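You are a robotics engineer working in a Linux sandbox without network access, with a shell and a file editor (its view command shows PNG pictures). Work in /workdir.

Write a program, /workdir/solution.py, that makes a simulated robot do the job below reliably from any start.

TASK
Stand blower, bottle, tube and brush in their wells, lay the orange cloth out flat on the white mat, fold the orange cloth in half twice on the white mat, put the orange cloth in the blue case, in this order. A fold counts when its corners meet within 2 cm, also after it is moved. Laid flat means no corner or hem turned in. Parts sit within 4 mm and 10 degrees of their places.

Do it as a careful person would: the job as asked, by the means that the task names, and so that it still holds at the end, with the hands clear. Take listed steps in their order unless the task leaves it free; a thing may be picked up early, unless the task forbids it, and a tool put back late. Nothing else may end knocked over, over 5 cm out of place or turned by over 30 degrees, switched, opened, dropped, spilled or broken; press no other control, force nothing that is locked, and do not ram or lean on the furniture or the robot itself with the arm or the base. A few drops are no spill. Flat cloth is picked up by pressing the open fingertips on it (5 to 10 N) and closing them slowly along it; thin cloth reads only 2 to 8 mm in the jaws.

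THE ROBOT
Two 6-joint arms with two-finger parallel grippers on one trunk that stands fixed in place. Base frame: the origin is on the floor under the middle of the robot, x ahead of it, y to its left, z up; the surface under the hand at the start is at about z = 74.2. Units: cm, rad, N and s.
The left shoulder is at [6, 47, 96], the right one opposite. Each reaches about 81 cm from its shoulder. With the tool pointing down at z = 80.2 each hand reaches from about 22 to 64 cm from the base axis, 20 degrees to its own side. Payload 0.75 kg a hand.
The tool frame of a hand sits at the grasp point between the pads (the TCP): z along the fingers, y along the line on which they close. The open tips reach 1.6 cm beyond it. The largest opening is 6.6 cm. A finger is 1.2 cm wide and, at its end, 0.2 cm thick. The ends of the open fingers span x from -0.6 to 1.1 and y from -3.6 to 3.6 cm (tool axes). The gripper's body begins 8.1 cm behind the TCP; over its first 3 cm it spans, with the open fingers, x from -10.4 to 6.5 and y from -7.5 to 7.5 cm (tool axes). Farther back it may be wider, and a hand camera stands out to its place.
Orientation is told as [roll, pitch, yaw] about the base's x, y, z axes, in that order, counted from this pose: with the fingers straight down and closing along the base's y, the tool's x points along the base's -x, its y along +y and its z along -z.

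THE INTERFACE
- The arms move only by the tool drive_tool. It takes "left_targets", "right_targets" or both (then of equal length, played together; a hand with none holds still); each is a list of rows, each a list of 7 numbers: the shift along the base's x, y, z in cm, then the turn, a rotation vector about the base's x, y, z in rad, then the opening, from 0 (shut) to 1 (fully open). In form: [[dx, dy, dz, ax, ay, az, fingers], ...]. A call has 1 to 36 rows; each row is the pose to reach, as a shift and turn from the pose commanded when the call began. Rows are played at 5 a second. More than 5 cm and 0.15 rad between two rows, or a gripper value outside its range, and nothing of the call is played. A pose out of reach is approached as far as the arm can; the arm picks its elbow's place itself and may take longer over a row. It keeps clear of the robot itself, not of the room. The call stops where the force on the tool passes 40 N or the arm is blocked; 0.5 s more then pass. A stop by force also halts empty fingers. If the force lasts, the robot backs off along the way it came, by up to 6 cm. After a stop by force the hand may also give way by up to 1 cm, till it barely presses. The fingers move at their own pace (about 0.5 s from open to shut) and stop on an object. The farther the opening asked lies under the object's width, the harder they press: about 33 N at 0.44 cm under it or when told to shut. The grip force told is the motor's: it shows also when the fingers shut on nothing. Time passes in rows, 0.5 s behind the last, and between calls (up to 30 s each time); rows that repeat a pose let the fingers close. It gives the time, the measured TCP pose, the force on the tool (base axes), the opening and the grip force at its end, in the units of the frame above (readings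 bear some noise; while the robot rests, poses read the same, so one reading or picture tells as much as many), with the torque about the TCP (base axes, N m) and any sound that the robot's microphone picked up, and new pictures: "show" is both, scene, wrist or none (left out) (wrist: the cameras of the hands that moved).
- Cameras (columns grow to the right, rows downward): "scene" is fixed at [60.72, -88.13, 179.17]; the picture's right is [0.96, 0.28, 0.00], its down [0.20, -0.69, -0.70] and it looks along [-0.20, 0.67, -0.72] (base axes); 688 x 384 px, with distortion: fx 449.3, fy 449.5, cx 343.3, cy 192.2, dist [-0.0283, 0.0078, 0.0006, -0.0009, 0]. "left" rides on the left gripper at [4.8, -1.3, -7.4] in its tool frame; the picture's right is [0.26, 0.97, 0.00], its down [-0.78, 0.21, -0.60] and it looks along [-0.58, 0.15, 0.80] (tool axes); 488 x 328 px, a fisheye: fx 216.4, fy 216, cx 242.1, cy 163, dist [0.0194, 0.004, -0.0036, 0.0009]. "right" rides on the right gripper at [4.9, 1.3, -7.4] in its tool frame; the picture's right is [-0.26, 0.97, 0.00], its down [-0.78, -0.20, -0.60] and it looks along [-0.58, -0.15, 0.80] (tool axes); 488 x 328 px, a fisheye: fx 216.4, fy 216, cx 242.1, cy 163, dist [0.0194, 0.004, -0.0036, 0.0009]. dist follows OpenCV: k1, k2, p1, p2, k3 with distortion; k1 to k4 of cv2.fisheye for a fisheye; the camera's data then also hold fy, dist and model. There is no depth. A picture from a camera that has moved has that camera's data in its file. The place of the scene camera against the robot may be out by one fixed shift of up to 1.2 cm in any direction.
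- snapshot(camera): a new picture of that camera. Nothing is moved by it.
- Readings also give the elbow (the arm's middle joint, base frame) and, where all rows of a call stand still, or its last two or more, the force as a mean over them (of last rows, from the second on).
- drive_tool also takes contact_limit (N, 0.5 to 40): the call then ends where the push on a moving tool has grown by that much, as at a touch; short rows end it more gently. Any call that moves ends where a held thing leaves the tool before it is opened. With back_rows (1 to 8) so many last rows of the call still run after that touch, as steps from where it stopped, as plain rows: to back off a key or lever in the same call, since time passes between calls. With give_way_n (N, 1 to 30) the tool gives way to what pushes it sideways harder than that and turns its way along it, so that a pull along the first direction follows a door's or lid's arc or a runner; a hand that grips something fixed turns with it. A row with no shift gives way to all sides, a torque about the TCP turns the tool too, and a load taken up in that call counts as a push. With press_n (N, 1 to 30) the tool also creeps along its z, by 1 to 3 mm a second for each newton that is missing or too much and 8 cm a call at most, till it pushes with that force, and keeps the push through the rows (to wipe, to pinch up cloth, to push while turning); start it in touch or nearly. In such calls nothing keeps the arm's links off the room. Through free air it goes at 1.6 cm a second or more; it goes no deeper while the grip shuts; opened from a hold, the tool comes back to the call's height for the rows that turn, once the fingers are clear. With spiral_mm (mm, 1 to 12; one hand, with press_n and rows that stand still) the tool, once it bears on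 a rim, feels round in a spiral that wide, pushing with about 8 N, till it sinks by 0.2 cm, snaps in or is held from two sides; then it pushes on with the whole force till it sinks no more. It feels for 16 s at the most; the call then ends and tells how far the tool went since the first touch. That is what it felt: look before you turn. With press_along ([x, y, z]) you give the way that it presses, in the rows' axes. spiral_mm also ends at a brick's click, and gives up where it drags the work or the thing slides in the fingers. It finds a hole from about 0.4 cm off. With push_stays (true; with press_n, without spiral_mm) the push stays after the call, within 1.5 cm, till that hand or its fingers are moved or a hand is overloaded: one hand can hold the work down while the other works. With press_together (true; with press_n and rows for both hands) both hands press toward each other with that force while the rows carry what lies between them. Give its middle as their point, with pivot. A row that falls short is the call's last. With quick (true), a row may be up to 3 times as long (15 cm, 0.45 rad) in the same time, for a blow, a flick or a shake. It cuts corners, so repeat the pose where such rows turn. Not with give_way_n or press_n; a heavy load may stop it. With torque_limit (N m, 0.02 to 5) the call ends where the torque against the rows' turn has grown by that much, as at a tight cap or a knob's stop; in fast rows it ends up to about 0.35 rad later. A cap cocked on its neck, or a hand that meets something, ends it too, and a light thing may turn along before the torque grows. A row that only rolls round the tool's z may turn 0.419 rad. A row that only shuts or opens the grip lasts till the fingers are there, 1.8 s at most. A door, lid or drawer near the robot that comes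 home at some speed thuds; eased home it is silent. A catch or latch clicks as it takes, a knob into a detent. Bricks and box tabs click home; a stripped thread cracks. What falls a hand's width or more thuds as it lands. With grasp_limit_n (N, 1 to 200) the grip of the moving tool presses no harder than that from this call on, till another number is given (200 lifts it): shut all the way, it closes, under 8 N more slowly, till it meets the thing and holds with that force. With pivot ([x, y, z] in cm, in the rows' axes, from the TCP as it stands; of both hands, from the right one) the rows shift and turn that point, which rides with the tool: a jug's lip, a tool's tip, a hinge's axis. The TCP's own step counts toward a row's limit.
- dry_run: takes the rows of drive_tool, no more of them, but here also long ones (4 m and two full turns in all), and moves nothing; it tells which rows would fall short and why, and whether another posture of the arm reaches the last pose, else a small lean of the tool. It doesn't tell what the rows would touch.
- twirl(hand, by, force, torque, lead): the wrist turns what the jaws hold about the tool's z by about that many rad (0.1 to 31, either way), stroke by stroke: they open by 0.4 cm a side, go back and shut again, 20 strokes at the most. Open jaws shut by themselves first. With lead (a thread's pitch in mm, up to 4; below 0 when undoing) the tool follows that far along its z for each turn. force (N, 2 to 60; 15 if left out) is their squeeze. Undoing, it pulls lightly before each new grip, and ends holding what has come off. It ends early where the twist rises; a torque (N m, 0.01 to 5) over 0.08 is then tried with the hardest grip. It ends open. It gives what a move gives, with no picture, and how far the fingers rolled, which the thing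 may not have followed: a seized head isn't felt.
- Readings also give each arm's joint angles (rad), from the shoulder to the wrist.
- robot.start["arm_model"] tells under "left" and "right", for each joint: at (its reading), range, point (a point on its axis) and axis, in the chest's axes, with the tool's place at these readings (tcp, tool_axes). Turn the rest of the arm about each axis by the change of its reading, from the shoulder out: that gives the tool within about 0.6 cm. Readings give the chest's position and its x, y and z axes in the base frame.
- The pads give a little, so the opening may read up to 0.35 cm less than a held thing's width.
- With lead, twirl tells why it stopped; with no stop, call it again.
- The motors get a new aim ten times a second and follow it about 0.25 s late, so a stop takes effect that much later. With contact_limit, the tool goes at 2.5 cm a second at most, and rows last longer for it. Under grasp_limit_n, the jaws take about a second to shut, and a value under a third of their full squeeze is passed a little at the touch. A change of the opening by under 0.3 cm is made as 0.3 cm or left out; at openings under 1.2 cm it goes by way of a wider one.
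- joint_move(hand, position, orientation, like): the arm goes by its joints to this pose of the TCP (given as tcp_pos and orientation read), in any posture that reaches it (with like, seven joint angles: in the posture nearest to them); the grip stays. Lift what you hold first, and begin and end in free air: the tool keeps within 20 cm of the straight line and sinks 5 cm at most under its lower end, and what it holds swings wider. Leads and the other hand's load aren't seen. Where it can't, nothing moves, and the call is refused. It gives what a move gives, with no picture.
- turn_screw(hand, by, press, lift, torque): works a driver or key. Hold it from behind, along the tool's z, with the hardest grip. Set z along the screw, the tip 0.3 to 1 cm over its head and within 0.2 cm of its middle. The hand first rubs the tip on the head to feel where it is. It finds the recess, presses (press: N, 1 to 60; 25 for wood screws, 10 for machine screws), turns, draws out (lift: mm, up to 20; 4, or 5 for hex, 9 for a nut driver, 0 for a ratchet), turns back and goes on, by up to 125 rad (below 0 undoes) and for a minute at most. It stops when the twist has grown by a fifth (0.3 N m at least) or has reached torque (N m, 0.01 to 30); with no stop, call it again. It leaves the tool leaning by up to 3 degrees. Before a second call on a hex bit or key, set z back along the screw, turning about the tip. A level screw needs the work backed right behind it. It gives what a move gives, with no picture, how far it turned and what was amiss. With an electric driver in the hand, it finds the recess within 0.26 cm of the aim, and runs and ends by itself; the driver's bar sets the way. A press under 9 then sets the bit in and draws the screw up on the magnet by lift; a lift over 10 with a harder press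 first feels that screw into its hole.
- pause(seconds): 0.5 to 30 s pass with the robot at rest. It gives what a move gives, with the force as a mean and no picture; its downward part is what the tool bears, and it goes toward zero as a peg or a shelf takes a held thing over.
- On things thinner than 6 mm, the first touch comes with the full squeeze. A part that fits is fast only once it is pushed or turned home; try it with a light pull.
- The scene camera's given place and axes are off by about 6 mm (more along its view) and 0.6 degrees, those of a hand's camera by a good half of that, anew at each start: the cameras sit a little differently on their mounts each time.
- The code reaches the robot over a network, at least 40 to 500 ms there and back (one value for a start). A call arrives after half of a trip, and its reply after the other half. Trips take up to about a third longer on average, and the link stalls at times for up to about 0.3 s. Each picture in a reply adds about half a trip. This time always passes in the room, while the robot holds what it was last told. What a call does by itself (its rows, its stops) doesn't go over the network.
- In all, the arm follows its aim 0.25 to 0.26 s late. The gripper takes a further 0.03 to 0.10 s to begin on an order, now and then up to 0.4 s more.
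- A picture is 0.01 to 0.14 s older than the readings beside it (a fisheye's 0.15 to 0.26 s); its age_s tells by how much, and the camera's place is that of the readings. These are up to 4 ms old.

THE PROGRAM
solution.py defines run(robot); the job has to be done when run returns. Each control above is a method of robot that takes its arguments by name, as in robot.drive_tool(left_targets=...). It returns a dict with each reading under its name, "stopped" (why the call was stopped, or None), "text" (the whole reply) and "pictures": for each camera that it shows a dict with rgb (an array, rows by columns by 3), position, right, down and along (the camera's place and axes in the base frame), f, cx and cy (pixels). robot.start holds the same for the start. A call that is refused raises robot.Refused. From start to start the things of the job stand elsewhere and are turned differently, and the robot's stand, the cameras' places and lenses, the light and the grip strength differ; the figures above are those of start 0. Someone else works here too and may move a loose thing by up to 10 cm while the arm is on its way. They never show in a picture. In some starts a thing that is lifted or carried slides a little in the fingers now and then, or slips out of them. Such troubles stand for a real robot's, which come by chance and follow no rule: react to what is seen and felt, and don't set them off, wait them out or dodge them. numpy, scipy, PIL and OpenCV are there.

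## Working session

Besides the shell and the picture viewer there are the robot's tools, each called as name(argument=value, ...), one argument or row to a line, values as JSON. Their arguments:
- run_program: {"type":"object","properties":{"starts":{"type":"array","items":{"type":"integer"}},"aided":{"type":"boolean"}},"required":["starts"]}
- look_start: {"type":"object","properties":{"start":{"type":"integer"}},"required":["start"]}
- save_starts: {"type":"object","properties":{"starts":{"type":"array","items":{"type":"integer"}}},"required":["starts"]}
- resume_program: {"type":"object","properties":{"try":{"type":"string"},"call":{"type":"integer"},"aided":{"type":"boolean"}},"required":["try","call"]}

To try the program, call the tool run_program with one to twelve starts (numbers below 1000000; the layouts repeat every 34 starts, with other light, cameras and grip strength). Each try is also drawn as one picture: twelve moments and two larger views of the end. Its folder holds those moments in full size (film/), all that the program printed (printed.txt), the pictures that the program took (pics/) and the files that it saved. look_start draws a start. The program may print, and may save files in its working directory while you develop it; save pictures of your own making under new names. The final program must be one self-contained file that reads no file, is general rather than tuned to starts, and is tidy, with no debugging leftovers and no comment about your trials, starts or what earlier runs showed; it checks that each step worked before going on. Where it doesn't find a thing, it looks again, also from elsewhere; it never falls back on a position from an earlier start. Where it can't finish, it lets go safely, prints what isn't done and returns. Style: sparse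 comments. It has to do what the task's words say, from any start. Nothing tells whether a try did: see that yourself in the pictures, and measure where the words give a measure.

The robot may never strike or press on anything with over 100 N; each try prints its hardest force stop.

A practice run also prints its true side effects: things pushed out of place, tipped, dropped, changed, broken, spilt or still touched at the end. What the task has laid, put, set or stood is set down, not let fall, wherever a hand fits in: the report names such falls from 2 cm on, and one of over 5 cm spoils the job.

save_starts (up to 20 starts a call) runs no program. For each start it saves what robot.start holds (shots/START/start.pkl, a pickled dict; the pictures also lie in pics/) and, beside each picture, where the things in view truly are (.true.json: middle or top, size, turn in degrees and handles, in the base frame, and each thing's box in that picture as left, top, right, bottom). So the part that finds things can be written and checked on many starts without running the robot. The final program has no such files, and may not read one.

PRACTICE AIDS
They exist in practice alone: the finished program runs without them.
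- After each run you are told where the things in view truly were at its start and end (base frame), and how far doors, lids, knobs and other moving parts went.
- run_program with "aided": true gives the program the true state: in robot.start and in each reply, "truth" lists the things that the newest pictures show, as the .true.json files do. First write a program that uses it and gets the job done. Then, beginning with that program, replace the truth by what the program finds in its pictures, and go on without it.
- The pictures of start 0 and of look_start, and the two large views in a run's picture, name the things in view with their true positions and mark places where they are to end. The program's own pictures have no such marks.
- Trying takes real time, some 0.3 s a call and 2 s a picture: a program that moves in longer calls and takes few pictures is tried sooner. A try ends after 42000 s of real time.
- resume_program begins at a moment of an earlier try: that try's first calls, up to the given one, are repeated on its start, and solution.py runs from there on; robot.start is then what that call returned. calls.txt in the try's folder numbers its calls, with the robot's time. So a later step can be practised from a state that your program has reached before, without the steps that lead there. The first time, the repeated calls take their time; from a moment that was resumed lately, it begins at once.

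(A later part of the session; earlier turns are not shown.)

```bash
cd /workdir; sed -n 1,300p src/f_cloth.py
```

```text
# ---------------------------------------------------------------- handling cloth

FOREARM = 30.3
HAND_BALLS = np.array([(-8, 0, -11, 2.5), (-4, 0, -11, 2.5), (4.5, 0, -9, 2.5), (0, 5, -10.5, 2.5), (0, -5, -10.5, 2.5),
                       (0, 0, -12, 3.5), (0, 0, -18, 4), (0, 0, -4.5, 2.5), (0, 0, -1, 1.5)])
HAND_CROSS = np.array([*itertools.product((-11, 6.5), (-3, 3), (-8.1, -13)), *itertools.product((-3.5, 3.5), (-7.5, 7.5), (-8.1, -13)),
                       *itertools.product((-4.5, 4.5), (-4.5, 4.5), (-16, -20)), (7.5, 0, -6.5)])


def hand_balls(pose):
    return np.c_[pose[0] + HAND_BALLS[:, :3] @ pose[1].T, HAND_BALLS[:, 3]]


def balls_gap(a, b):
    return np.min(norm(a[:, None, :3] - b[:, :3]) - a[:, 3:] - b[:, 3])


def arms_gap(poses):
    """How near the two hands come to each other, or to the other's forearm."""
    balls = []
    for arm, (p, R) in poses.items():
        wrist = p + R @ TIP - HAND_LENGTH * R[:, 2]
        out = wrist - arm.shoulder
        elbow = wrist - out / 2 + np.sqrt(max(FOREARM**2 - out @ out / 4, 0)) * unit(np.cross(out, np.cross(UP, out)))
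        balls.append(np.r_[hand_balls((p, R)), np.linspace([*wrist, 4.5], [*elbow, 4.5], 9)])
    return balls_gap(*balls)


class Grip:
    """Where the open fingertips come down on the cloth, the bearing on which they close, and how they shift meanwhile."""

    def __init__(self, point, closing, width, drift=np.zeros(3), lean=np.zeros(3), slope=0.0):
        self.point, self.closing, self.width = at_height(point, MAT_Z), closing, width
        self.drift, self.lean, self.slope = drift, lean, slope
        self.pose = None


class ClothHands(ItemHands):
    """Looks at the cloth, pinches it and lets go of it."""

    def __init__(self, robot):
        super().__init__(robot)
        self.cloth_at = self.outline = None
        self.misses = 0
        self.wary = True

    def cloth_views(self, centre, height):
        """Pictures from two sides, by both hands where both get there."""
        poses = {arm: self.viewpoint(arm, centre, height, -arm.side * np.pi / 2 - bearing(centre - arm.shoulder), 0.7, 0.37)
                 for arm in self.arms if abs(centre[1]) < 22}
        if poses and None not in poses.values() and arms_gap(poses) > 2:
            self.move({arm: [arm.raised(arm.pose, 86 - arm.pose[0][2]), pose] for arm, pose in poses.items()},
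                      dict.fromkeys(poses, 1.0), step=3.5, rest=2)
            return [self.look(arm) for arm in self.arms]
        arm = min(self.arms, key=lambda arm: norm(centre - arm.shoulder))
        return [view for swing in (0.6, -0.6) if (view := self.look_at(arm, centre, height - 5, swing))]

    def see_cloth(self, height=37.0):
        places = [self.cloth_at] + [self.mat.point(x, y) for x, y in ((-8, 35), (0, 0), (12, 35), (-5, -30))]
        for centre in [place for place in places if place is not None]:
            try:
                outline = Outline(self.cloth_views(centre, height), centre)
                if norm((outline.centre - centre)[:2]) > 9:
                    outline = Outline(self.cloth_views(outline.centre, height), outline.centre)
                if not outline.whole:
                    aim = outline.centre + (0.5, 0.2, 0) * (outline.unseen[len(outline.unseen) // 2] - outline.centre)
                    outline = Outline(outline.views + self.cloth_views(aim, height), outline.centre)
            except Lost:
                continue
            self.cloth_at, self.outline = outline.centre, outline
            note(self, outline)  #D
            return outline
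        raise Trouble("the cloth is nowhere to be seen")

    def can_take(self, arm, grip):
        pose = grip.pose = (arm.level_hand if grip.width else arm.hand)(grip.point, grip.closing, grip.lean)
        return (bool(pose) and self.room(pose, HAND_CROSS) > 1 and arm.reaches(pose, arm.raised(pose, 5))
                and max(hand_gap(pose, grip.width, self.obstacles()), balls_gap(hand_balls(pose), self.obstacles()) - 1.5 - grip.width / 2) > 0.5)

    def bear_down(self, rows, press=4, **options):
        """Plays rows of (shift, opening) while the fingertips press on the table."""
        targets = {arm.name + "_targets": [[*map(float, shift), 0.0, 0.0, 0.0, float(grip)] for shift, grip in steps]
                   for arm, steps in rows.items()}
        for arm, steps in rows.items():
            arm.grip = steps[-1][1]
        return self.call("drive_tool", **targets, press_n=press, press_along=[0, 0, -1], **options)["stopped"]

    def land(self, arms, press=4):
        for _ in range(5):
            before = {arm: arm.tip[2] for arm in arms}
            self.bear_down({arm: [(np.zeros(3), arm.grip)] * 4 for arm in arms}, press)
            if all(before[arm] - arm.tip[2] < 0.04 or arm.force[2] > press + 1.5 for arm in arms):
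                break

    def hover(self, grips, helper=()):
        """Brings the hands over their grips, and a helping hand over its pose, and sees whether the cloth is still there."""
        if not all(grip.pose or self.can_take(arm, grip) for arm, grip in grips.items()):
            raise OutOfReach("the cloth is out of reach")
        goals = {arm: arm.raised(pose, 10) for arm, pose in [(arm, grip.pose) for arm, grip in grips.items()] + [*dict(helper).items()]}
        if len(goals) == 1:
            self.take_turn(*goals)
        ways = [arm.sweep(arm.pose, goal, np.linspace(0.1, 0.9, 9)) for arm, goal in goals.items()]
        if len(goals) == 2 and min(arms_gap(dict(zip(goals, poses))) for poses in zip(*ways)) < 1.5:
            self.park(*goals)
            self.move({arm: [(arm.shoulder + (aside := rot(0.4 * arm.side * UP)) @ (p - arm.shoulder) + 5 * UP, aside @ R)]
                       for arm, (p, R) in goals.items()}, step=3)
        self.move({arm: [goal] for arm, goal in goals.items()}, dict.fromkeys(goals, 1.0), step=3)
        self.wary = not (self.wary and any(self.outline.moved_in(self.look(arm)) for arm in grips))
        if not self.wary:
            raise Lost("the cloth is not where it was")

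    def touch_down(self, grips, press, within=1.0):
        """Presses the fingertips, both bearing alike, on the cloth."""
        tips = {arm: grip.point + abs(grip.slope) * grip.width / 2 * UP for arm, grip in grips.items()}
        axes = {arm: rot(grip.slope * heading(grip.closing - np.pi / 2)) @ grip.pose[1] for arm, grip in grips.items()}

        def above(height):
            return {arm: [(tips[arm] + height * UP - axes[arm] @ TIP, axes[arm])] for arm in grips}

        for _ in range(3):
            self.move(above(2.5), {arm: grip.width / FULL_OPEN for arm, grip in grips.items()}, step=2)
            self.move(above(0.5), step=1.2)
            self.land(grips, press)
            miss = {arm: at_height(arm.tip - grip.point, 0.0) for arm, grip in grips.items()}
            log("  down", *[np.r_[miss[a][:2], slope(a), a.tip[2], a.force[2]] for a in grips])  #D
            tilt = {arm: (arm.slope - grip.slope) * (grip.width > 0) for arm, grip in grips.items()}
            if all(abs(tilt[arm]) < 0.014 + 0.15 * abs(grip.slope) and norm(miss[arm]) < within for arm, grip in grips.items()):
                return
            for arm in grips:
                tips[arm] = tips[arm] - 0.8 * miss[arm]
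                axes[arm] = rot(0.8 * tilt[arm] * np.cross(UP, axes[arm][:, 1])) @ axes[arm]

    def pinch(self, grips, press=4, squeeze=15, thickness=0.07, within=0.4):
        self.touch_down(grips, press, within)
        shares = np.r_[np.linspace(0, 1, 7)[1:], 1, 1]
        for _ in range(4):
            gaps = {arm: arm.opening * (arm.opening > 1.2) for arm in grips}
            stopped = self.bear_down({arm: [(s * gaps[arm] / grip.width * grip.drift, (1 - s) * gaps[arm] / FULL_OPEN) for s in shares]
                                      for arm, grip in grips.items()}, press, grasp_limit_n=squeeze)
            log("  closing", stopped, [(a.opening, self.reading[a.name + "_grasp_force"]) for a in grips])  #D
            if not stopped:
                break
        self.call("pause", seconds=1.0)
        rel(self, "  pinched")  #D
        if any(arm.opening < thickness for arm in grips):
            self.misses += 1
            self.unpinch(grips)
            raise Lost("the cloth did not come between the fingers")

    def unpinch(self, grips):
        """Opens the fingers on the table, so that they draw the pinched place smooth again."""
        self.land(grips, 3)
        shares = np.r_[np.linspace(0, 1, 7)[1:], 1]
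        rows = {}
        for arm, grip in grips.items():
            back = -rot(UP * (arm.closing - grip.closing)) @ grip.drift
            rows[arm] = [(s * back, s * grip.width / FULL_OPEN) for s in shares]
        self.bear_down(rows, 3, grasp_limit_n=200)
        self.lift_off(grips)

    def lift_off(self, arms):
        self.move({arm: [(arm.pose[0] + 1.5 * UP, arm.pose[1]), arm.raised(arm.pose, 6)] for arm in arms}, step=1.5)

    def fingertips(self, arm, track):
        """The grips with which the shut fingers can follow this track on the table without turning."""
        farthest = max(track, key=lambda point: norm(point - arm.shoulder))
        along = arm.radial_hand(farthest)[1][:, 2]
        for roll in (0, np.pi / 2, -np.pi / 2):
            grips = [Grip(point, bearing(farthest - arm.shoulder) + np.pi / 2 + roll, 0.0, lean=unit(at_height(along, 0.0)) * np.arccos(-along[2]))
                     for point in (*track[::4], farthest, track[-1])]
            if all(self.can_take(arm, grip) for grip in grips):
                yield grips[0]

    def shove(self, options, press=4, relax=False):
        """Follows the first of these tracks that are within reach with pressed fingertips, which move all layers alike."""
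        for tracks, grips in ((tracks, dict(zip(tracks, grips))) for tracks in options
                              for grips in itertools.product(*itertools.starmap(self.fingertips, tracks.items()))):
            if len(grips) == 1 or arms_gap({arm: grip.pose for arm, grip in grips.items()}) > 1.5:
                break
        else:
            raise OutOfReach("the cloth is out of reach")
        self.hover(grips)
        self.touch_down(grips, press)
        self.cloth_at = self.cloth_at + np.mean([track[-1] - track[0] for track in tracks.values()], 0)
        tell(self, "on")  #D
        ends = {arm: arm.tip + track[-1] - track[0] for arm, track in tracks.items()}
        self.bear_down({arm: [(point - track[0], 0.0) for point in [*track[1:], track[-1]]] for arm, track in tracks.items()}, press)
        tell(self, "shoved"); log("  ends", *[(arm.tip - track[-1])[:2] for arm, track in tracks.items()], *[a.force for a in grips])  #D
        if relax:
            self.bear_down({arm: [(0.8 * at_height(arm.tip - end, 0.0), 0.0)] * 2 for arm, end in ends.items()}, press)
        self.lift_off(grips)

    def release(self, sweeps):
        """Opens a little and smooths the pinched place down along each hand's sweep."""
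        self.fingers(dict.fromkeys(sweeps, 0.3), grasp_limit_n=200)
        self.trace({arm: [(arm.tip + sweep + rise * UP, arm.closing) for rise in (0, 7)] for arm, sweep in sweeps.items()}, step=1.0)

    def draw(self, routes, **options):
        """Moves hands that hold cloth."""
        stopped = self.trace(routes, **options)
        if stopped or any(arm.opening < 0.04 for arm in routes):
            log("  draw", stopped, [a.opening for a in routes])  #D
            raise Lost("the cloth has slipped")

    def drop_safely(self):
        """Lays down on the mat whatever cloth is still in a hand."""
        holding = [arm for arm in self.arms if arm.grip == 0 and arm.opening > 0.04]
        empty = [arm for arm in self.arms if arm not in holding]
        if empty:
            self.park(*empty)
            self.fingers(dict.fromkeys(empty, 1.0), grasp_limit_n=200)
        if holding:
            middle = np.mean([arm.tip for arm in holding], 0)
            high = max(middle[2], MAT_Z + 14)
            for x, y in ((-8, 2), (-2, 8), (0, 14)):
                place = self.mat.point(x, y * sum(arm.side for arm in holding), 1.5)
                stations = at_height(middle, high), at_height(place, high), place
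                with contextlib.suppress(OutOfReach):
                    self.trace({arm: [(arm.tip + station - middle, arm.closing) for station in stations] for arm in holding})
                    break
            else:
                self.move({arm: [(at_height(arm.pose[0], high), arm.pose[1])]
                           + [arm.radial_hand(self.mat.point(-5, 12 * arm.side, z)) for z in (14, 1.5)] for arm in holding})
            self.fingers(dict.fromkeys(holding, 0.6), grasp_limit_n=200)
            self.lift_off(holding)
            self.cloth_at = self.mat.point(-4, 0)


# ---------------------------------------------------------------- spreading the cloth

# a swing that throws the hanging cloth out behind the hands: how far they are short of their goal, and how high
SWING = (19, 31.5), (31, 31.5), (20, 25), (15, 15), (11, 11), (6, 7)
RAISING = (8, 0), (20, 0.3), (28, 0.65), (33, 1)
# how high a corner of the flat cloth may seem to stand, and how far it may fall short
CURL, BLUNT = 0.55, 0.75


class Hang:
    """Where both hands are while the cloth hangs between them, to be laid down away from the robot (way 1) or towards it (-1)."""

    def __init__(self, mat, grips, turns, way):
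        self.mat, self.grips, self.turns, self.way = mat, grips, turns, way
        left, right = (grip.point + grip.drift for grip in grips.values())
        self.first, self.half = (left + right) / 2, norm(left - right) / 2 - 0.5
        self.skew, self.aside = wrap(bearing(left - right) - np.pi / 2 - mat.yaw), 0.0

    def at(self, x, z, share=1.0):
        """Each hand's point and closing, this share of the way from the grips to a hem held at x across the mat."""
        centre = at_height(self.first + share * (self.mat.point(x, self.aside) - self.first), MAT_Z + z)
        across = heading(self.mat.yaw + np.pi / 2 + (1 - share) * self.skew)
        places = {}
        for arm, grip in self.grips.items():
            inset = 1.3 + (grip.width - 0.6) * np.cos(grip.closing + self.turns[arm] - self.mat.yaw) ** 2
            places[arm] = (centre + arm.side * self.half * across - share * self.way * inset * self.mat.R[:, 0],
                           grip.closing + share * self.turns[arm])
        return places

    def poses(self, *place):
        return {arm: arm.hand(*hold) for arm, hold in self.at(*place).items()}

    def keep_off(self, balls, end):
        """Shifts the lay to the left till the right hand stays clear of these balls."""
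        arm = [*self.grips][1]
        for self.aside in np.arange(0, 8, 0.5):
            holds = [(self.at(end - back * self.way, z)[arm], out) for back, z, out in ((11, 9, 0), (6, 6, 0), (0, 0, 3))]
            if all(hand_gap(arm.hand(point - out * self.mat.R[:, 1], closing), 4.0, balls) > 0 for (point, closing), out in holds):
                return

    def gap(self):
        return min(arms_gap({arm: grip.pose for arm, grip in self.grips.items()}), arms_gap(self.poses(-16, 0)) - 4 * (self.half > 10.5),
                   *[arms_gap(self.poses(0, z, share)) for z, share in RAISING])


class Spreader(ClothHands):
    """Hangs the cloth by its likeliest corners and lays it down, again and again, till it lies flat."""

    def __init__(self, robot):
        super().__init__(robot)
        self.stale = 0  # how often a nearly flat cloth has been laid again without being turned
        self.held_line, self.repeats = self.left.shoulder, 0  # the middle of the line by which it was last hung, and how often
        self.strokes = np.zeros(6)  # since then, how often each side was smoothed, the cloth squared up, and its corners uncurled
        self.rises = np.zeros(4)

    def corner_grips(self, arm, outline, vertex, toward):
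        """Ways to pinch a vertex. Cloth rises in a fold when the fingers close along a hem; on the bias it only shrinks."""
        width = 3.6 + 0.7 * (self.misses % 3)
        grips = []
        for way in sorted(vertex.ways, key=lambda way: -way @ toward, reverse=self.misses % 2 == 1):
            inward = np.cross(UP, way) * np.sign(cross(vertex.outward, way))
            point = vertex.point + (width / 2 + 0.7 + 1.3 / np.tan(np.clip(vertex.angle, 0.7, 1.8))) * way + 1.3 * inward
            grips += [Grip(point, bearing(way) + flip, width, width / 2 * way) for flip in (0, np.pi)]
        for skew in np.arange(1, 13) * np.pi / 6 + np.pi / 3:
            grips.append(Grip(vertex.point - 3.4 * vertex.outward, bearing(vertex.outward) + skew, 5.2))
        for rank, grip in enumerate(grips):
            grip.rank = min(rank // 2, 3)
            if outline.depth(grip.point)[0] > 0.6 and self.case.gap(grip.point) > 4 and self.can_take(arm, grip):
                yield grip
```

```bash
cd /workdir; sed -n 300,545p src/f_cloth.py
```

```text
    @staticmethod
    def twist(arm, point, closing):
        return wrap(closing - np.pi / 2 - bearing(point - arm.shoulder))

    def turns_freely(self, arm, grip, stations):
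        """Whether the wrist can follow to these (point, turn)."""
        start = self.twist(arm, grip.point, grip.closing) + bearing(grip.point - arm.shoulder)
        return all(abs(start + turn - bearing(point - arm.shoulder)) < 2.65 for point, turn in [(grip.point, 0)] + stations)

    def drape(self, outline, vertex):
        """The left hand hangs the cloth by one corner and draws it out across the mat; gives whether it could."""
        arm = self.left
        end = next((p for y in np.arange(-11, 10) if norm(((p := self.mat.point(-6, y)) - arm.shoulder)[:2]) < 66), self.mat.point(-6, 10))
        start = self.mat.point(-6, min(self.mat.local(end)[1] + 55, 47))
        turn = wrap(self.mat.yaw - np.pi / 2 - bearing(vertex.outward))
        for grip, turn in itertools.product(self.corner_grips(arm, outline, vertex, -vertex.outward), (turn, turn - 2 * np.pi * np.sign(turn))):
            early = turn - np.clip(turn, -1, 1)
            if self.turns_freely(arm, grip, [(start, early), (end, turn)]):
                break
        else:
            return False
        log("drape", outline.vertices.index(vertex), grip.rank, self.mat.local(grip.point), grip.closing, turn)  #D
        self.hover({arm: grip})
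        self.pinch({arm: grip})
        early, late, way = grip.closing + early, grip.closing + turn, unit(end - start)
        self.draw({arm: [(grip.point + 12 * UP, grip.closing), (start + 42 * UP, early)]}, step=2.5)
        self.cloth_at = end - 17 * way
        self.draw({arm: [(start + 4 * way + 36 * UP, early), (start + 22 * way + 25 * UP, late),
                         (end - 7 * way + 4 * UP, late), (end + 0.6 * UP, late)]})
        self.unpinch({arm: grip})
        return True

    def lay_plan(self, outline, a, b):
        """How the left hand takes vertex a and the right hand b, or None."""
        line = b.point - a.point
        turn = wrap(self.mat.yaw - np.pi / 2 - bearing(line))
        if abs(turn) > 1.9:
            return None
        way = -np.sign(cross(line, outline.centre - a.point))
        options, turns = [], {}
        for arm, vertex in zip(self.arms, (a, b)):
            turns[arm] = turn + np.clip(wrap(self.mat.yaw + np.arctan2(arm.side, way) - bearing(vertex.outward) - turn), -1.2, 1.2)
            stations = [(self.mat.point(x, 11 * arm.side), turns[arm]) for x in (-20, 15)]
            options.append([grip for grip in self.corner_grips(arm, outline, vertex, arm.side * line) if self.turns_freely(arm, grip, stations)][:4])
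        hangs = [Hang(self.mat, dict(zip(self.arms, grips)), turns, way) for grips in itertools.product(*options)]
        return min([hang for hang in hangs if hang.gap() > 1.5], default=None,
                   key=lambda hang: sum(grip.rank for grip in hang.grips.values()) - 0.1 * min(hang.gap(), 8))

    def lay(self, hang, taut):
        """Swings the cloth out and lays it down. The hands come down inwards, which keeps the held corners from turning
        under, and then open on the mat while they draw the hem straight."""
        def along(*places, **options):
            self.draw({arm: [hang.at(*place)[arm] for place in places] for arm in self.arms}, **options)

        grips, way, across = hang.grips, hang.way, self.mat.R[:, 1]
        self.hover(grips)
        self.pinch(grips)
        self.cloth_at = self.mat.centre
        along(*[(0, z, share) for z, share in RAISING])
        while hang.half < 17 and not taut:
            hang.half += 0.6
            along((0, 33), step=0.5)
            reached, pull = (self.left.tip - self.right.tip) @ across / 2, (self.right.force - self.left.force) @ across / 2
            log("   pull", hang.half, reached, pull)  #D
            if pull > 9 or (pull > 3 and reached < hang.half - 0.25):
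                hang.half = reached - 0.5
                break
        near, far = max(STAND_X + 4.5 - self.mat.centre[0], -28), min(66.5 - self.mat.centre[0], FAR_WALL - 9)
        end = min(self.mat.local(self.flat_place())[0] + 15 * way, far - 1)
        hang.keep_off(self.obstacles(), end)
        self.held_line = self.mat.point(end, hang.aside)
        along((end - 7 * way, 31.5), rest=4)
        swing = [hang.poses(np.clip(end - back * way, near, far), z) for back, z in SWING]
        self.follow({arm: [poses[arm] for poses in swing] for arm in grips}, rest=0, quick=True)
        along((end - 2 * way, 4), (end, 2.8))
        hang.half -= np.clip((arms_gap(hang.poses(end, 0)) - 1) / 2, 0, 2)
        along((end, 0.6), step=0.8)
        self.land(grips, 2)
        self.bear_down({arm: [(5 * share * arm.side * across, min(1, 1.5 * share) * grip.width / FULL_OPEN)
                              for share in np.r_[np.linspace(0.1, 1, 10), 1]] for arm, grip in grips.items()}, 2, grasp_limit_n=200)
        self.lift_off(grips)

    def haul(self, outline):
        """Lifts the cloth by any place that a hand can take and brings it to the mat."""
        inside = outline.grid.xy[::14, ::14][outline.mask[::14, ::14]]
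        places = sorted(at_height(inside, MAT_Z), key=lambda place: norm(place - outline.centre))
        for place, arm, swing in itertools.product(places, self.arms, (0, 0.7, -0.7, 1.4, -1.4)):
            grip = Grip(place, bearing(place - arm.shoulder) + np.pi / 2 + swing, 5.0)
            if outline.depth(place)[0] > 2 and self.can_take(arm, grip) and hand_gap(grip.pose, grip.width, self.case.spheres()) > 0.5:
                log("haul", arm.name, place)  #D
                self.hover({arm: grip})
                self.pinch({arm: grip}, press=7)
                self.draw({arm: [(place + 32 * UP, grip.closing)]})
                return self.drop_safely()
        raise Trouble("the cloth is out of reach")

    def flat_place(self):
        return self.mat.point(*np.clip((42.5, 6) - self.mat.centre[:2], (-2.5, -2), (2, 0)))

    def square_up(self, outline):
        """On its own side, each hand draws the corner that leads the way to where the flat cloth belongs."""
        starts = outline.centre + 0.8 * (outline.quad() - outline.centre)
        goals = self.flat_place() + 0.41 * SIDE * np.array([(-1, -1, 0), (1, -1, 0), (1, 1, 0), (-1, 1, 0)]) @ self.mat.R.T
        self.strokes[4] += 1
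        leading = {arm: far if (goals - starts)[[near, far], 0].sum() > 0 else near for arm, near, far in ((self.left, 3, 2), (self.right, 0, 1))}
        self.shove({arm: np.linspace(starts[i], goals[i], 12) + inset * unit(outline.centre - starts[i]) for arm, i in leading.items()}
                   for inset in (0, 2, 4))

    def short_hem(self, outline):
        """The side that most needs smoothing, or None."""
        dents = outline.dents()[0]
        short = (28.6, 28.7, 28.7, 29.3) - outline.sides() + max(815 - outline.area, 0) / 40 - (0.4, 0.9, 0.4, 1.2) * self.strokes[:4]
        need = (short > 0) | (np.maximum(dents, np.roll(dents, -1)) > 1.7) & (self.strokes[:4] == 0)
        return next((side for side in (1, 3, 0, 2) if need[side] and self.strokes[side] < 2), None)

    def smooth(self, outline):
        """Both hands stroke a hem that lies short out to its corners."""
        side, corners = self.short_hem(outline), outline.quad()
        side = V.pop("side", side)  #D
        self.strokes[side] += 1
        ends = corners[list(((0, 1), (2, 1), (2, 3), (3, 0))[side])]
        middle, inward = ends.mean(0), np.cross(UP, unit(corners[side - 3] - corners[side]))
        options = []
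        for arm, way in zip(self.arms, unit(ends - middle)):
            tracks = (middle + np.linspace((SIDE / 2 - 5.4) * way + inward, SIDE / 2 * way, 9) + inset * inward - short * way
                      for short, inset in sorted(itertools.product((0, 3.5, 7), (1, 2.5, 4, 6)), key=sum) if inset < 5 or outline.sides()[side] < 27.6)
            options.append(list(itertools.islice((track for track in tracks if any(self.fingertips(arm, track))), 3)))
        log("  stroke", side, [o and ((o[0][0] - middle) @ inward, norm(o[0][0] - middle)) for o in options])  #D
        try:
            self.shove((dict(zip(self.arms, pair)) for pair in itertools.product(*options)), relax=True)
        except OutOfReach:
            self.strokes[side] = 9

    def rises_from(self, poses, corners):
        """How high corners stand. Each hand looks low across the cloth, so a raised tip shows beyond its place."""
        if None in poses.values():
            return np.zeros(len(poses))
        self.move({arm: [pose] for arm, pose in poses.items()}, dict.fromkeys(poses, 1.0), step=3, rest=2)
        rises = []
        for arm, corner in zip(poses, corners):
            view, grid = self.mat.trued(self.look(arm)), Grid(corner, 7, 0.1)
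            cloth = grid.xy[is_orange(grid.draw(view, view.colours(), MAT_Z + 0.1))] - corner[:2]
            ray = corner - view.p
            way = unit(ray[:2])
            rises.append(np.max(cloth[np.abs(cross(way, cloth)) < 1.7] @ way, initial=0) * -ray[2] / norm(ray[:2]))
            rise_note(self, view, corner, rises[-1])  #D
        return np.array(rises)

    def has_curls(self, outline):
        """Whether a corner of the flat cloth stands up or is turned in."""
        corners = outline.corners()
        spots = corners[2:].mean(0), corners[:2].mean(0)
        for pair in ([1, 2], [0, 3]):
            poses = {arm: self.viewpoint(arm, spot, 14, bearing(corner - spot) - bearing(spot - arm.shoulder), 0.22, 0.2)
                     for arm, spot, corner in zip(self.arms, spots, corners[pair])}
            self.rises[pair] = self.rises_from(poses, corners[pair])
        self.move({arm: [arm.raised(arm.pose, 8)] for arm in self.arms}, step=3)
        log("  blunt", -outline.depth(corners))  #D
        return self.rises.max() > CURL or outline.depth(corners).min() < -BLUNT

    def handiest(self, arm, grips):
        """Of these grips, the one within reach that twists the wrist least."""
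        grips = [grip for grip in grips if self.can_take(arm, grip) and self.turns_freely(arm, grip, [])]
        return min(grips, key=lambda grip: abs(self.twist(arm, grip.point, grip.closing)), default=None)

    def iron(self, arm, tip, way, length, press):
        """One finger holds the cloth down while the other strokes this way, up to the tip."""
        grip = self.handiest(arm, [Grip(tip - (length + 0.3) * way, bearing(sense * way), 0.01, slope=0.25 / press * sense) for sense in (1, -1)])
        if grip:
            self.hover({arm: grip})
            self.touch_down({arm: grip}, press, 0.4)
            self.bear_down({arm: [(share * length / 2 * way, share * length / FULL_OPEN) for share in np.r_[np.linspace(0.2, 1, 5), 1, 1]]},
                           press, grasp_limit_n=200)
            self.lift_off([arm])
        tell(self, "ironed" if grip else "no iron"); near(self, "ironed", arm)  #D

    def crimp(self, arm, corner, way, inward):
        """A pinch along the hem bends a corner down that would spring up again if it were only pressed flat."""
        grip = self.handiest(arm, [Grip(corner + 2 * way + 0.7 * inward, bearing(sense * way), 3.6, 1.8 * way) for sense in (1, -1)])
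        if grip:
            self.hover({arm: grip})
            self.pinch({arm: grip}, thickness=-1)
            near(self, "crimped", arm)  #D
            self.unpinch({arm: grip})
        tell(self, "crimped" if grip else "no crimp"); near(self, "after", arm)  #D

    def uncurl(self, outline):
        """Standing corners are crimped along one hem, the next time along the other, and at last only ironed."""
        corners, earlier = outline.corners(), int(self.strokes[5])
        self.strokes[5] += 1
        self.strokes[:4] = np.minimum(self.strokes[:4], 1)
        for index, (arm, corner) in enumerate(zip((self.right, self.right, self.left, self.left), corners)):
            depth = outline.depth(corner)[0]
            if self.rises[index] > (2, 2, 1)[earlier] * CURL or depth < -BLUNT:
                self.iron(arm, corner, unit(corner - outline.centre), np.clip(0.2 - 2 * depth, 2.2, 5), 5)
            if self.rises[index] > CURL and earlier < 2:
                self.crimp(arm, corner, *unit(corners[np.roll((3 - index, index ^ 1), earlier)] - corner))

    def was_held(self, a, b):
        return norm((a.point + b.point) / 2 - self.held_line) < 4.5

    def pair_score(self, outline, a, b):
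        """How much is to be gained by holding two vertices, and whether they are seen to be the ends of a straight hem."""
        line = b.point - a.point
        apart = norm(line)
        in_line = min(max(way @ line for way in a.ways), -min(way @ line for way in b.ways)) > 0.96 * apart
        hem = in_line and abs(apart - SIDE) < 2
        depths = cross(unit(line), outline.grid.xy[outline.mask] - a.point[:2])
        beyond = np.mean(depths > 0)
        score = (a.score + 0.15) * (b.score + 0.15) * np.exp(-abs(apart - SIDE) / 15 - min(beyond, 1 - beyond) / 0.25)
        if hem:
            # the swing opens what is turned in at the far end, but not along the sides
            filled = np.sum(np.abs(depths) < 24) * outline.grid.step**2 / (24 * SIDE)
            score *= 3 + 6 * min(filled, 1) ** 10
        if apart > SIDE + 2 and outline.area > 380:
            score *= 0.25
        if abs(line @ self.mat.R[:, 1]) > 0.7 * apart:
            score *= 0.3**self.stale
        if self.was_held(a, b) and outline.area < 540:
            score *= 0.2**self.repeats
        return score * (1 if beyond > 0.5 else 2), hem

    def turn_over(self, outline):
        """A corner that is turned under can only be stroked out once it lies on top."""
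        self.spread_once(outline, over=True)

    def spread_once(self, outline, over=False):
        self.strokes = np.zeros(6)
        couples = [(a, b) for a, b in itertools.permutations(outline.vertices, 2) if norm(a.point - b.point) > 15 and outline.area > 260]
        for (score, hem), a, b in sorted([(self.pair_score(outline, a, b), a, b) for a, b in couples], key=lambda option: -option[0][0]):
            hang = self.lay_plan(outline, a, b)
            if hang:
                log("lay", outline.vertices.index(a), outline.vertices.index(b), score, hem, [g.rank for g in hang.grips.values()], hang.skew, hang.way, self.stale)  #D
                if over:
                    hang.way = -hang.way
                repeats = 1 + self.repeats * self.was_held(a, b)
                self.lay(hang, hem)
                self.repeats = repeats
                self.stale = self.stale + 1 if outline.area > 540 and abs(hang.skew) < 0.8 else 0
                return
        vertices = outline.vertices if self.case.gap(outline.centre) > 0 else []
        for vertex in sorted(vertices, key=lambda v: -(v.score + 0.2) * norm(v.point - outline.centre) ** 2):
            if self.drape(outline, vertex):
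                return
        self.haul(outline)
```

```bash
cd /workdir; grep -n "def \|^class " src/a_core.py; sed -n '/^class Arm/,$p' src/a_core.py
```

```text
23:class Trouble(Exception):
27:class OutOfReach(Trouble):
33:def rot(vector):
37:def rotvec(matrix):
41:def orthonormal(matrix):
46:def norm(v):
50:def unit(v):
55:def at_height(xy, z):
60:def heading(angle):
64:def bearing(v):
68:def cross(a, b):
72:def wrap(angle, period=2 * np.pi):
76:def attitude(yaw, tilt=0.0, roll=0.0):
81:def sample(image, uv):
88:def peak(profile, score=None):
108:def tint(rgb):
113:def likeness(rgb):
121:class View:
124:    def __init__(self, picture):
135:    def placed(self, p, R):
140:    def project(self, points):
155:    def rays(self, uv):
171:    def on_plane(self, uv, z):
175:    def colours(self, blur=0.7):
181:    def across(self, points, tangents, reach):
189:    def edges(self, points, outward, colours, reach):
204:def greenness(rgb):
208:class Grid:
211:    def __init__(self, centre, half, step):
218:    def draw(self, view, image, z):
221:    def cell(self, xy):
227:class Mat:
228:    def __init__(self, centre, yaw):
236:    def point(self, x, y, z=0.0):
239:    def local(self, points):
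242:    def ground(self, points):
245:    def on_table(self, points, margin=0.0):
250:    def find(cls, views):
273:    def edges_in(self, view, reach):
285:    def trued(self, view):
296:    def white_in(self, view):
303:def finger_outline():
319:class Arm:
326:    def __init__(self, rig, name):
350:    def q(self):
354:    def opening(self):
358:    def pose(self):
362:    def tip(self):
367:    def closing(self):
371:    def slope(self):
375:    def force(self):
378:    def forward(self, q, errors=None):
392:    def nominal(self, q):
395:    def inverse(self, p, R, q=None, slack=False):
413:    def leaning(self, tip, closing, leans):
425:    def hand(self, tip, closing, lean=np.zeros(3)):
430:    def radial_hand(self, tip):
433:    def level_hand(self, tip, closing, lean=np.zeros(3)):
440:    def on_lower_finger(self, point, yaw, pitch, opening, roll=0.0):
445:    def on_rear_finger(self, point, closing, lean, opening, way):
453:    def reach(self, pose):
458:    def raised(self, pose, height):
463:    def reaches(self, *poses):
467:    def camera(self, p, R, errors=None):
471:    def view(self, reading):
487:    def corrected(self, view, errors=None):
495:    def fit(self, scale):
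496:        def misses(e):
514:    def calibrate(self, views, mat):
540:    def lead(self, q, play):
546:    def sweep(self, start, end, shares):
560:    def passes(self, start, end):
563:    def rows(self, poses, grips, pace=1):
581:class Rig:
584:    def __init__(self, robot):
592:    def call(self, tool, **arguments):
600:    def look(self, arm):
603:    def scene(self, reply=None):
608:    def follow(self, paths, grips=None, rest=1, **options):
632:    def move(self, routes, grips=None, step=2.5, rest=1, **options):
634:        def rows_for(arm, leg):
647:    def trace(self, routes, grips=None, step=2.0, rest=1, leans=None, **options):
667:    def go(self, arm, *poses, grip=None, **options):
670:    def lower(self, arm, pose, heights, **options):
677:    def fingers(self, grips, rows=2, **options):
class Arm:
    """Kinematics, calibration and motion of one arm. Poses are true TCP poses unless named nominal."""

    # joint zeros, base shift, base tilt, link lengths, camera shift, camera turn, tool shift
    PRIOR = np.r_[0.04, 0.015, 0.015, [0.04] * 3, 2.0, 2.0, 0.6, [0.01] * 2, [0.2] * 2, [0.5] * 3, [0.006] * 3, [0.05] * 3]
    FRICTION = np.array([2.0, 19.5, 5.5, 2.0, 3.5, 1.0]) / 1000

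    def __init__(self, rig, name):
        self.rig, self.name = rig, name
        self.side = 1 if name == "left" else -1
        start = rig.reading
        model = start["arm_model"][name]
        chest, axes = np.array(start["chest position"]), orthonormal(np.array(start["chest axes"]).T)
        self.q0 = np.array(model["at"])[JOINTS]
        self.limits = np.array(model["range"])[JOINTS]
        self.points = chest + np.array(model["point"])[JOINTS] @ axes.T
        self.axes = unit(np.array(model["axis"])[JOINTS]) @ axes.T
        self.p0, self.R0 = chest + axes @ model["tcp"], axes @ orthonormal(np.array(model["tool_axes"]).T)
        self.shoulder = self.points[1]
        self.errors = np.zeros(len(self.PRIOR))
        self.play = np.zeros(6)
        self.grip = 1.0
        self.white = np.ones(3)
        self.hidden = None
        self.mount = None
        self.sightings = []
        self.finger_edges = None

    # -- model

    @property
    def q(self):
        return np.array(self.rig.reading[self.name + "_joint angles"])[JOINTS]

    @property
    def opening(self):
        return self.rig.reading[self.name + "_opening"]

    @property
    def pose(self):
        return self.forward(self.q)[:2]

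    @property
    def tip(self):
        p, R = self.pose
        return p + R @ TIP

    @property
    def closing(self):
        return bearing(self.pose[1][:, 1])

    @property
    def slope(self):
        return self.pose[1][2, 1]

    @property
    def force(self):
        return np.array(self.rig.reading[self.name + "_contact_force"])

    def forward(self, q, errors=None):
        """TCP, tool axes, and the points and axes of the joints."""
        e = self.errors if errors is None else errors
        R = rot([e[9], e[10], 0])
        t = self.shoulder - R @ self.shoulder + e[6:9]
        points, axes = np.empty((6, 3)), np.empty((6, 3))
        for i in range(6):
            if i in (2, 3):
                t = t + R @ unit(self.points[i] - self.points[i - 1]) * e[9 + i]
            points[i], axes[i] = R @ self.points[i] + t, R @ self.axes[i]
            R = R @ rot(self.axes[i] * (q[i] + e[i] - self.q0[i]))
            t = points[i] - R @ self.points[i]
        return R @ (self.p0 + self.R0 @ e[19:22]) + t, R @ self.R0, points, axes

    def nominal(self, q):
        return self.forward(q, np.zeros_like(self.errors))[:2]

    def inverse(self, p, R, q=None, slack=False):
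        """Joint readings for a pose, well inside the joints' ranges, or None; with slack, near enough will do."""
        if q is None:
            yaw = bearing(p - 20 * R[:, 2] - self.shoulder)
            roll = rotvec(attitude(yaw).T @ R)[2]
            q = np.array([-self.side * yaw, 0.3, 1.3, 0, 1.2, roll * np.sign(self.axes[5] @ self.R0[:, 2])])
        low, high = self.limits[:, 0] + 0.08, self.limits[:, 1] - 0.08
        low[2] = 0.3 if slack else 0.45
        for _ in range(25):
            now, turn, points, axes = self.forward(q)
            miss = np.r_[p - now, 20 * rotvec(R @ turn.T)]
            if np.abs(miss).max() < 0.005:
                return q
            J = np.vstack([np.cross(axes, now - points).T, 20 * axes.T])
            step = np.linalg.solve(J.T @ J + 0.05 * np.eye(6), J.T @ miss)
            q = np.clip(q + step * min(1, 0.5 / np.abs(step).max()), low, high)
        return q if slack and np.abs(miss).max() < 1.5 else None

    def leaning(self, tip, closing, leans):
        """The first of these leans (level vectors, rad) that leaves the arm an easy reach, else the best."""
        tilts = norm(leans)[:, None]
        along = unit(leans) * np.sin(tilts) - UP * np.cos(tilts)
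        wrist = tip - HAND_LENGTH * along - self.shoulder - self.errors[6:9]
        reach = norm(wrist) + 0.25 * np.maximum(0.0, -wrist[:, 2])
        best = np.argmin(np.maximum(reach, EASY_REACH))
        z = along[best]
        y = unit(np.cross(z, heading(closing + np.pi / 2)))
        R = np.array([np.cross(y, z), y, z]).T
        return (tip - R @ TIP, R), reach[best]

    def hand(self, tip, closing, lean=np.zeros(3)):
        """A pose with the fingertips at tip and tool y along the bearing closing, leaning out as far as the reach needs."""
        outward = heading(bearing(tip - self.shoulder))
        return self.leaning(tip, closing, lean + np.outer(np.linspace(0, 1.3, 200), outward))[0]

    def radial_hand(self, tip):
        return self.hand(tip, bearing(tip - self.shoulder) + np.pi / 2)

    def level_hand(self, tip, closing, lean=np.zeros(3)):
        """As hand, but with both fingertips at one height; None where no such pose reaches."""
        across = heading(closing + np.pi / 2)
        outward = across * np.sign(across @ (tip - self.shoulder))
        pose, reach = self.leaning(tip, closing, np.outer(np.arange(lean @ outward, 0.76, 0.02), outward))
        return pose if reach < EASY_REACH + 0.8 else None

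    def on_lower_finger(self, point, yaw, pitch, opening, roll=0.0):
        """A pose tilted towards the bearing yaw, with one finger over the other and the lower one's tip at this point."""
        R = attitude(yaw, pitch, self.side * (roll - np.pi / 2))
        return point - R @ (TIP - [0, self.side * opening / 2, 0]), R

    def on_rear_finger(self, point, closing, lean, opening, way):
        """As hand, for the tip of the finger that is the hindmost along this way."""
        tip = point + opening / 2 * way
        for _ in range(3):
            R = self.hand(tip, closing, lean)[1]
            tip = point + opening / 2 * R[:, 1] * np.sign(R[:, 1] @ way)
        return tip - R @ TIP, R

    def reach(self, pose):
        """How far the wrist lies from the shoulder."""
        p, R = pose
        return norm(p + R @ TIP - HAND_LENGTH * R[:, 2] - self.shoulder - self.errors[6:9])

    def raised(self, pose, height):
        """The pose lifted, and drawn in as far as the reach needs."""
        p, R = pose[0] + max(height, 0) * UP, pose[1]
        return p - max(0, self.reach((p, R)) - EASY_REACH) * heading(bearing(p - self.shoulder)), R

    def reaches(self, *poses):
        """Whether these poses keep the elbow and the wrist bent."""
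        return all(self.reach(pose) < EASY_REACH + 0.8 and (q := self.inverse(*pose)) is not None and q[4] > 0.17 for pose in poses)

    def camera(self, p, R, errors=None):
        e = self.errors if errors is None else errors
        return p + R @ (self.mount[0] + e[13:16]), R @ rot(e[16:19]) @ self.mount[1]

    def view(self, reading):
        view = View(reading["pictures"][self.name])
        view.q = np.array(reading[self.name + "_joint angles"])[JOINTS]
        view.opening = reading[self.name + "_opening"]
        view.white = self.white
        p, R = self.nominal(view.q)
        if self.mount is None:
            self.mount = R.T @ (view.p - p), R.T @ view.R
        view.hidden = self.hidden if view.opening > FULL_OPEN - 0.3 else None
        # the camera's given place is finer than the joint readings
        _, _, points, axes = self.forward(view.q, np.zeros_like(self.errors))
        J = np.vstack([np.cross(axes, view.p - points).T, 20 * axes.T])
        miss = np.r_[view.p - p - R @ self.mount[0], 20 * rotvec(view.R @ (R @ self.mount[1]).T)]
        view.q = view.q + np.linalg.solve(J.T @ J + 25 * np.eye(6), J.T @ miss)
        return self.corrected(view)

    def corrected(self, view, errors=None):
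        tool = self.forward(view.q, errors)[:2]
        view = view.placed(*self.camera(*tool, errors))
        view.tool = tool
        return view

    # -- calibration

    def fit(self, scale):
        def misses(e):
            parts = [e / self.PRIOR * scale]
            for view, (points, pixels, normal) in self.sightings:
                parts.append(0.5 * ((self.corrected(view, e).project(points) - pixels) * normal).sum(1))
            if self.finger_edges:
                view, points, pixels, normal = self.finger_edges
                seen = view.placed(*self.camera(np.zeros(3), np.eye(3), e)).project(points)
                parts.append(0.7 * ((seen - pixels) * normal).sum(1))
            return np.concatenate(parts)

        for _ in range(3):
            r = misses(self.errors)
            J = np.array([misses(self.errors + d) - r for d in np.diag(self.PRIOR * 0.01)]).T / 0.01
            weight = 1 / (1 + (r / scale) ** 2)
            weight[:len(self.PRIOR)] = 1
            self.errors = self.errors - self.PRIOR * np.linalg.solve(J.T * weight @ J, J.T * weight @ r)
        return np.median(np.abs(r[len(self.PRIOR):])) * 2

    def calibrate(self, views, mat):
        """Fits the arm's errors to the mat's edges and the outline of the fingers; gives the miss in pixels."""
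        backdrop = np.percentile([view.rgb.mean(-1) for view in views], 80, axis=0).astype(np.float32)
        backdrop = cv2.GaussianBlur(backdrop, (0, 0), 0.7)
        outline, tangents = finger_outline()
        for reach in (45, 25, 12, 5, 3):
            self.sightings = [(view, mat.edges_in(self.corrected(view), reach)) for view in views]
            if reach < 30:
                in_hand = views[0].placed(*self.camera(np.zeros(3), np.eye(3)))
                uv, normal, steps, strips = in_hand.across(outline, tangents, reach + 1)
                grey = sample(backdrop, strips)
                j, height = peak(grey[:, 4:] - grey[:, :-4])
                found = height > 8
                pixels = uv + normal * (steps[2] + 0.5 * j)[:, None]
                self.finger_edges = views[0], outline[found], pixels[found], normal[found]
            miss = self.fit(reach / 10)
        blobs = ndimage.label(backdrop < 0.4 * np.percentile(backdrop, 90))[0]
        rim = np.r_[blobs[-1], blobs[:, 0], blobs[:, -1]]
        self.hidden = ndimage.binary_dilation(ndimage.binary_fill_holes(np.isin(blobs, rim[rim > 0])), iterations=3)
        whites = np.vstack([mat.white_in(self.corrected(view)) for view in views])
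        if len(whites) > 20:
            self.white = np.median(whites, 0)
        return miss if sum(len(s[1][0]) for s in self.sightings) > 150 else np.inf

    # -- motion

    def lead(self, q, play):
        """How far the joints must be told past q to get there against sag and friction."""
        _, _, points, _ = self.forward(q)
        arm = norm((0.45 * points[2] + 0.55 * points[5] - self.shoulder)[:2])
        return q + self.FRICTION * play - np.array([0, 0.0006 * arm, 0, 0, 0, 0])

    def sweep(self, start, end, shares):
        """Poses on the way between two, swung about the shoulder and with the wrist kept off its stop."""
        ends = []
        for p, R in (start, end):
            yaw = bearing(p - self.shoulder)
            R = rot(-UP * yaw) @ R
            lean = unit(np.cross(R[:, 2], UP)) * np.arccos(np.clip(-R[2, 2], -1, 1))
            ends.append(np.r_[yaw, norm((p - self.shoulder)[:2]), p[2], lean, rotvec(rot(-lean) @ R @ TOOL_DOWN)[2]])
        change = ends[1] - ends[0]
        if abs(wrap(change[-1])) < 0.6:
            change[-1] = wrap(change[-1])
        return [(at_height(self.shoulder + x[1] * heading(x[0]), x[2]), rot(UP * x[0]) @ rot(x[3:6]) @ attitude(x[6]))
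                for x in ends[0] + np.outer(shares, change)]

    def passes(self, start, end):
        return self.reaches(*self.sweep(start, end, np.linspace(0.1, 0.9, 9)))

    def rows(self, poses, grips, pace=1):
        """Rows of drive_tool that take the true tool through these poses, with the joints and their play at the end."""
        q, play = self.q, self.play
        p0, R0 = self.nominal(self.lead(q, play))
        rows, last = [], np.zeros(6)
        for (p, R), grip in zip(poses, grips):
            ahead = self.inverse(p, R, q, slack=True)
            if ahead is None:
                raise OutOfReach(f"the {self.name} hand cannot reach {np.round(p)}")
            play = np.clip(play + (ahead - q) / np.maximum(0.15 * self.FRICTION, 0.001), -1, 1)
            q = ahead
            p, R = self.nominal(self.lead(q, play))
            step = np.r_[p - p0, rotvec(R @ R0.T)] - last
            last = last + step / max(1, norm(step[:3]) / (4.9 * pace), norm(step[3:]) / (0.145 * pace))
            rows.append([*map(float, last), float(grip)])
        return rows, q, play


class Rig:
    """The robot: both arms, their cameras and the scene camera."""

    def __init__(self, robot):
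        self.robot = robot
        self.reading = robot.start
        self.left, self.right = Arm(self, "left"), Arm(self, "right")
        self.arms = self.left, self.right
        self.scene_pose = None
        self.scene_white = np.ones(3)

    def call(self, tool, **arguments):
        try:
            reply = getattr(self.robot, tool)(**arguments)
        except self.robot.Refused as refusal:
            raise Trouble(f"{tool} was refused: {refusal}") from refusal
        self.reading = {**self.reading, **reply}
        return reply

    def look(self, arm):
        return arm.view({**self.reading, **self.call("snapshot", camera=arm.name)})

    def scene(self, reply=None):
        view = View((reply or self.call("snapshot", camera="scene"))["pictures"]["scene"])
        view.white = self.scene_white
        return view.placed(*self.scene_pose) if self.scene_pose else view

    def follow(self, paths, grips=None, rest=1, **options):
        """Plays equally long lists of poses, one for each arm; gives the reason for a stop, if any."""
        grips = grips or {}
        paths = {arm: list(path) + [path[-1]] * rest for arm, path in paths.items()}
        count = len(next(iter(paths.values())))
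        openings = {arm: np.r_[np.linspace(arm.grip, grips.get(arm, arm.grip), count - rest + 1)[1:],
                               [grips.get(arm, arm.grip)] * rest] for arm in paths}
        for arm, path in paths.items():
            if count > 36:
                arm.rows(path, openings[arm])
        for part in np.array_split(np.arange(count), -(-count // 36)):
            before = {arm: arm.q for arm in paths}
            plans = {arm: arm.rows([path[i] for i in part], openings[arm][part], 3 if options.get("quick") else 1)
                     for arm, path in paths.items()}
            reply = self.call("drive_tool", **{arm.name + "_targets": plan[0] for arm, plan in plans.items()}, **options)
            for arm, (_, q, play) in plans.items():
                # a joint that has not moved has only taken up play
                taken_up = np.clip(play + (q - arm.q) / arm.FRICTION, -1, 1)
                arm.play = play if reply["stopped"] else np.where(np.abs(arm.q - before[arm]) > 0.005, play, taken_up)
                arm.grip = openings[arm][part[-1]]
            if reply["stopped"]:
                return reply["stopped"]
        return None

    def move(self, routes, grips=None, step=2.5, rest=1, **options):
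        """Sweeps each arm through its list of poses, all in step."""
        def rows_for(arm, leg):
            poses = arm.sweep(*routes[arm][leg:leg + 2], np.linspace(0, 1, 7))
            return 6 * max(max(norm(b[0] - a[0]) / step, norm(rotvec(b[1] @ a[1].T)) / min(0.1, 0.06 * step))
                           for a, b in zip(poses, poses[1:]))

        routes = {arm: [arm.pose] + list(route) for arm, route in routes.items()}
        paths = {arm: [] for arm in routes}
        for leg in range(len(next(iter(routes.values()))) - 1):
            shares = np.linspace(0, 1, int(max(rows_for(arm, leg) for arm in routes)) + 2)[1:]
            for arm, route in routes.items():
                paths[arm] += arm.sweep(*route[leg:leg + 2], shares)
        return self.follow(paths, grips, rest, **options)

    def trace(self, routes, grips=None, step=2.0, rest=1, leans=None, **options):
        """Moves the fingertips through lists of (point, bearing of closing), all in step."""
        nodes, leans = {}, {**dict.fromkeys(routes, np.zeros(3)), **(leans or {})}
        for arm, route in routes.items():
            closing = route[0][1] + wrap(arm.closing - route[0][1])
            nodes[arm] = np.array([[*arm.tip, closing]] + [[*point, angle] for point, angle in route])
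        misfit = {arm: rotvec(arm.pose[1] @ arm.hand(n[0, :3], n[0, 3], leans[arm])[1].T) for arm, n in nodes.items()}
        rows = np.max([np.maximum(norm(np.diff(n[:, :3], axis=0)) / step, np.abs(np.diff(n[:, 3])) / 0.09)
                       for n in nodes.values()], axis=0)
        rows[0] = max(rows[0], max(norm(m) for m in misfit.values()) / 0.08, 1)
        marks = np.r_[0, np.cumsum(rows)]
        times = np.linspace(0, marks[-1], int(marks[-1]) + 2)[1:]
        paths = {arm: [] for arm in routes}
        for arm, n in nodes.items():
            for time in times:
                node = np.array([np.interp(time, marks, column) for column in n.T])
                R = rot(misfit[arm] * max(0, 1 - time / marks[1])) @ arm.hand(node[:3], node[3], leans[arm])[1]
                paths[arm].append((node[:3] - R @ TIP, R))
        return self.follow(paths, grips, rest, **options)

    def go(self, arm, *poses, grip=None, **options):
        return self.move({arm: poses}, None if grip is None else {arm: grip}, **options)

    def lower(self, arm, pose, heights, **options):
        """Comes down towards a pose in stages, each of which corrects what friction left of the last."""
        for height in heights:
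            if self.go(arm, (pose[0] + height * UP, pose[1]), step=0.8, **options):
                return False
        return True

    def fingers(self, grips, rows=2, **options):
        """Sets the openings and leaves the arms as they are."""
        targets = {arm.name + "_targets": [[0.0] * 6 + [float(g)] for g in np.r_[np.linspace(arm.grip, grip, rows + 1)[1:], grip]]
                   for arm, grip in grips.items()}
        for arm, grip in grips.items():
            arm.grip = grip
        return self.call("drive_tool", **targets, **options)
```

```bash
cd /workdir; cp -r src src_bak24; grep -h -B3 -A8 "cannot reach" runs/284*/printed.txt | head -80; ls runs | tail -14; cat t53.py | head -30
```

```text
282_start123
283_start123
284_start200
284_start201
284_start202
284_start203
284_start204
284_start205
284_start206
284_start207
284_start208
284_start209
284_start210
284_start211
from lib import *
import sys,glob
np.set_printoptions(precision=2,suppress=True,linewidth=220)
for d in sorted(sum([glob.glob(f'runs/{a}*') for a in sys.argv[1:]],[])):
    c=restore(Job,None,d+'/packed'); S=load(d+'/shots')
    for a,views in zip(c.arms,(S[:7],S[7:14])):
        out=[]
        for v in views:
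            v=a.corrected(v); P,px,n=c.mat.edges_in(v,12); r=((v.project(P)-px)*n).sum(1); out.append('%d/%d %.1f'%(np.sum(np.abs(r)<1.5),len(P),np.percentile(np.abs(r),85)) if len(P) else '-')
        print(d[-3:],a.name[0],'chi %.0f'%np.sum((a.errors/Arm.PRIOR)**2),' | '.join(out))
```

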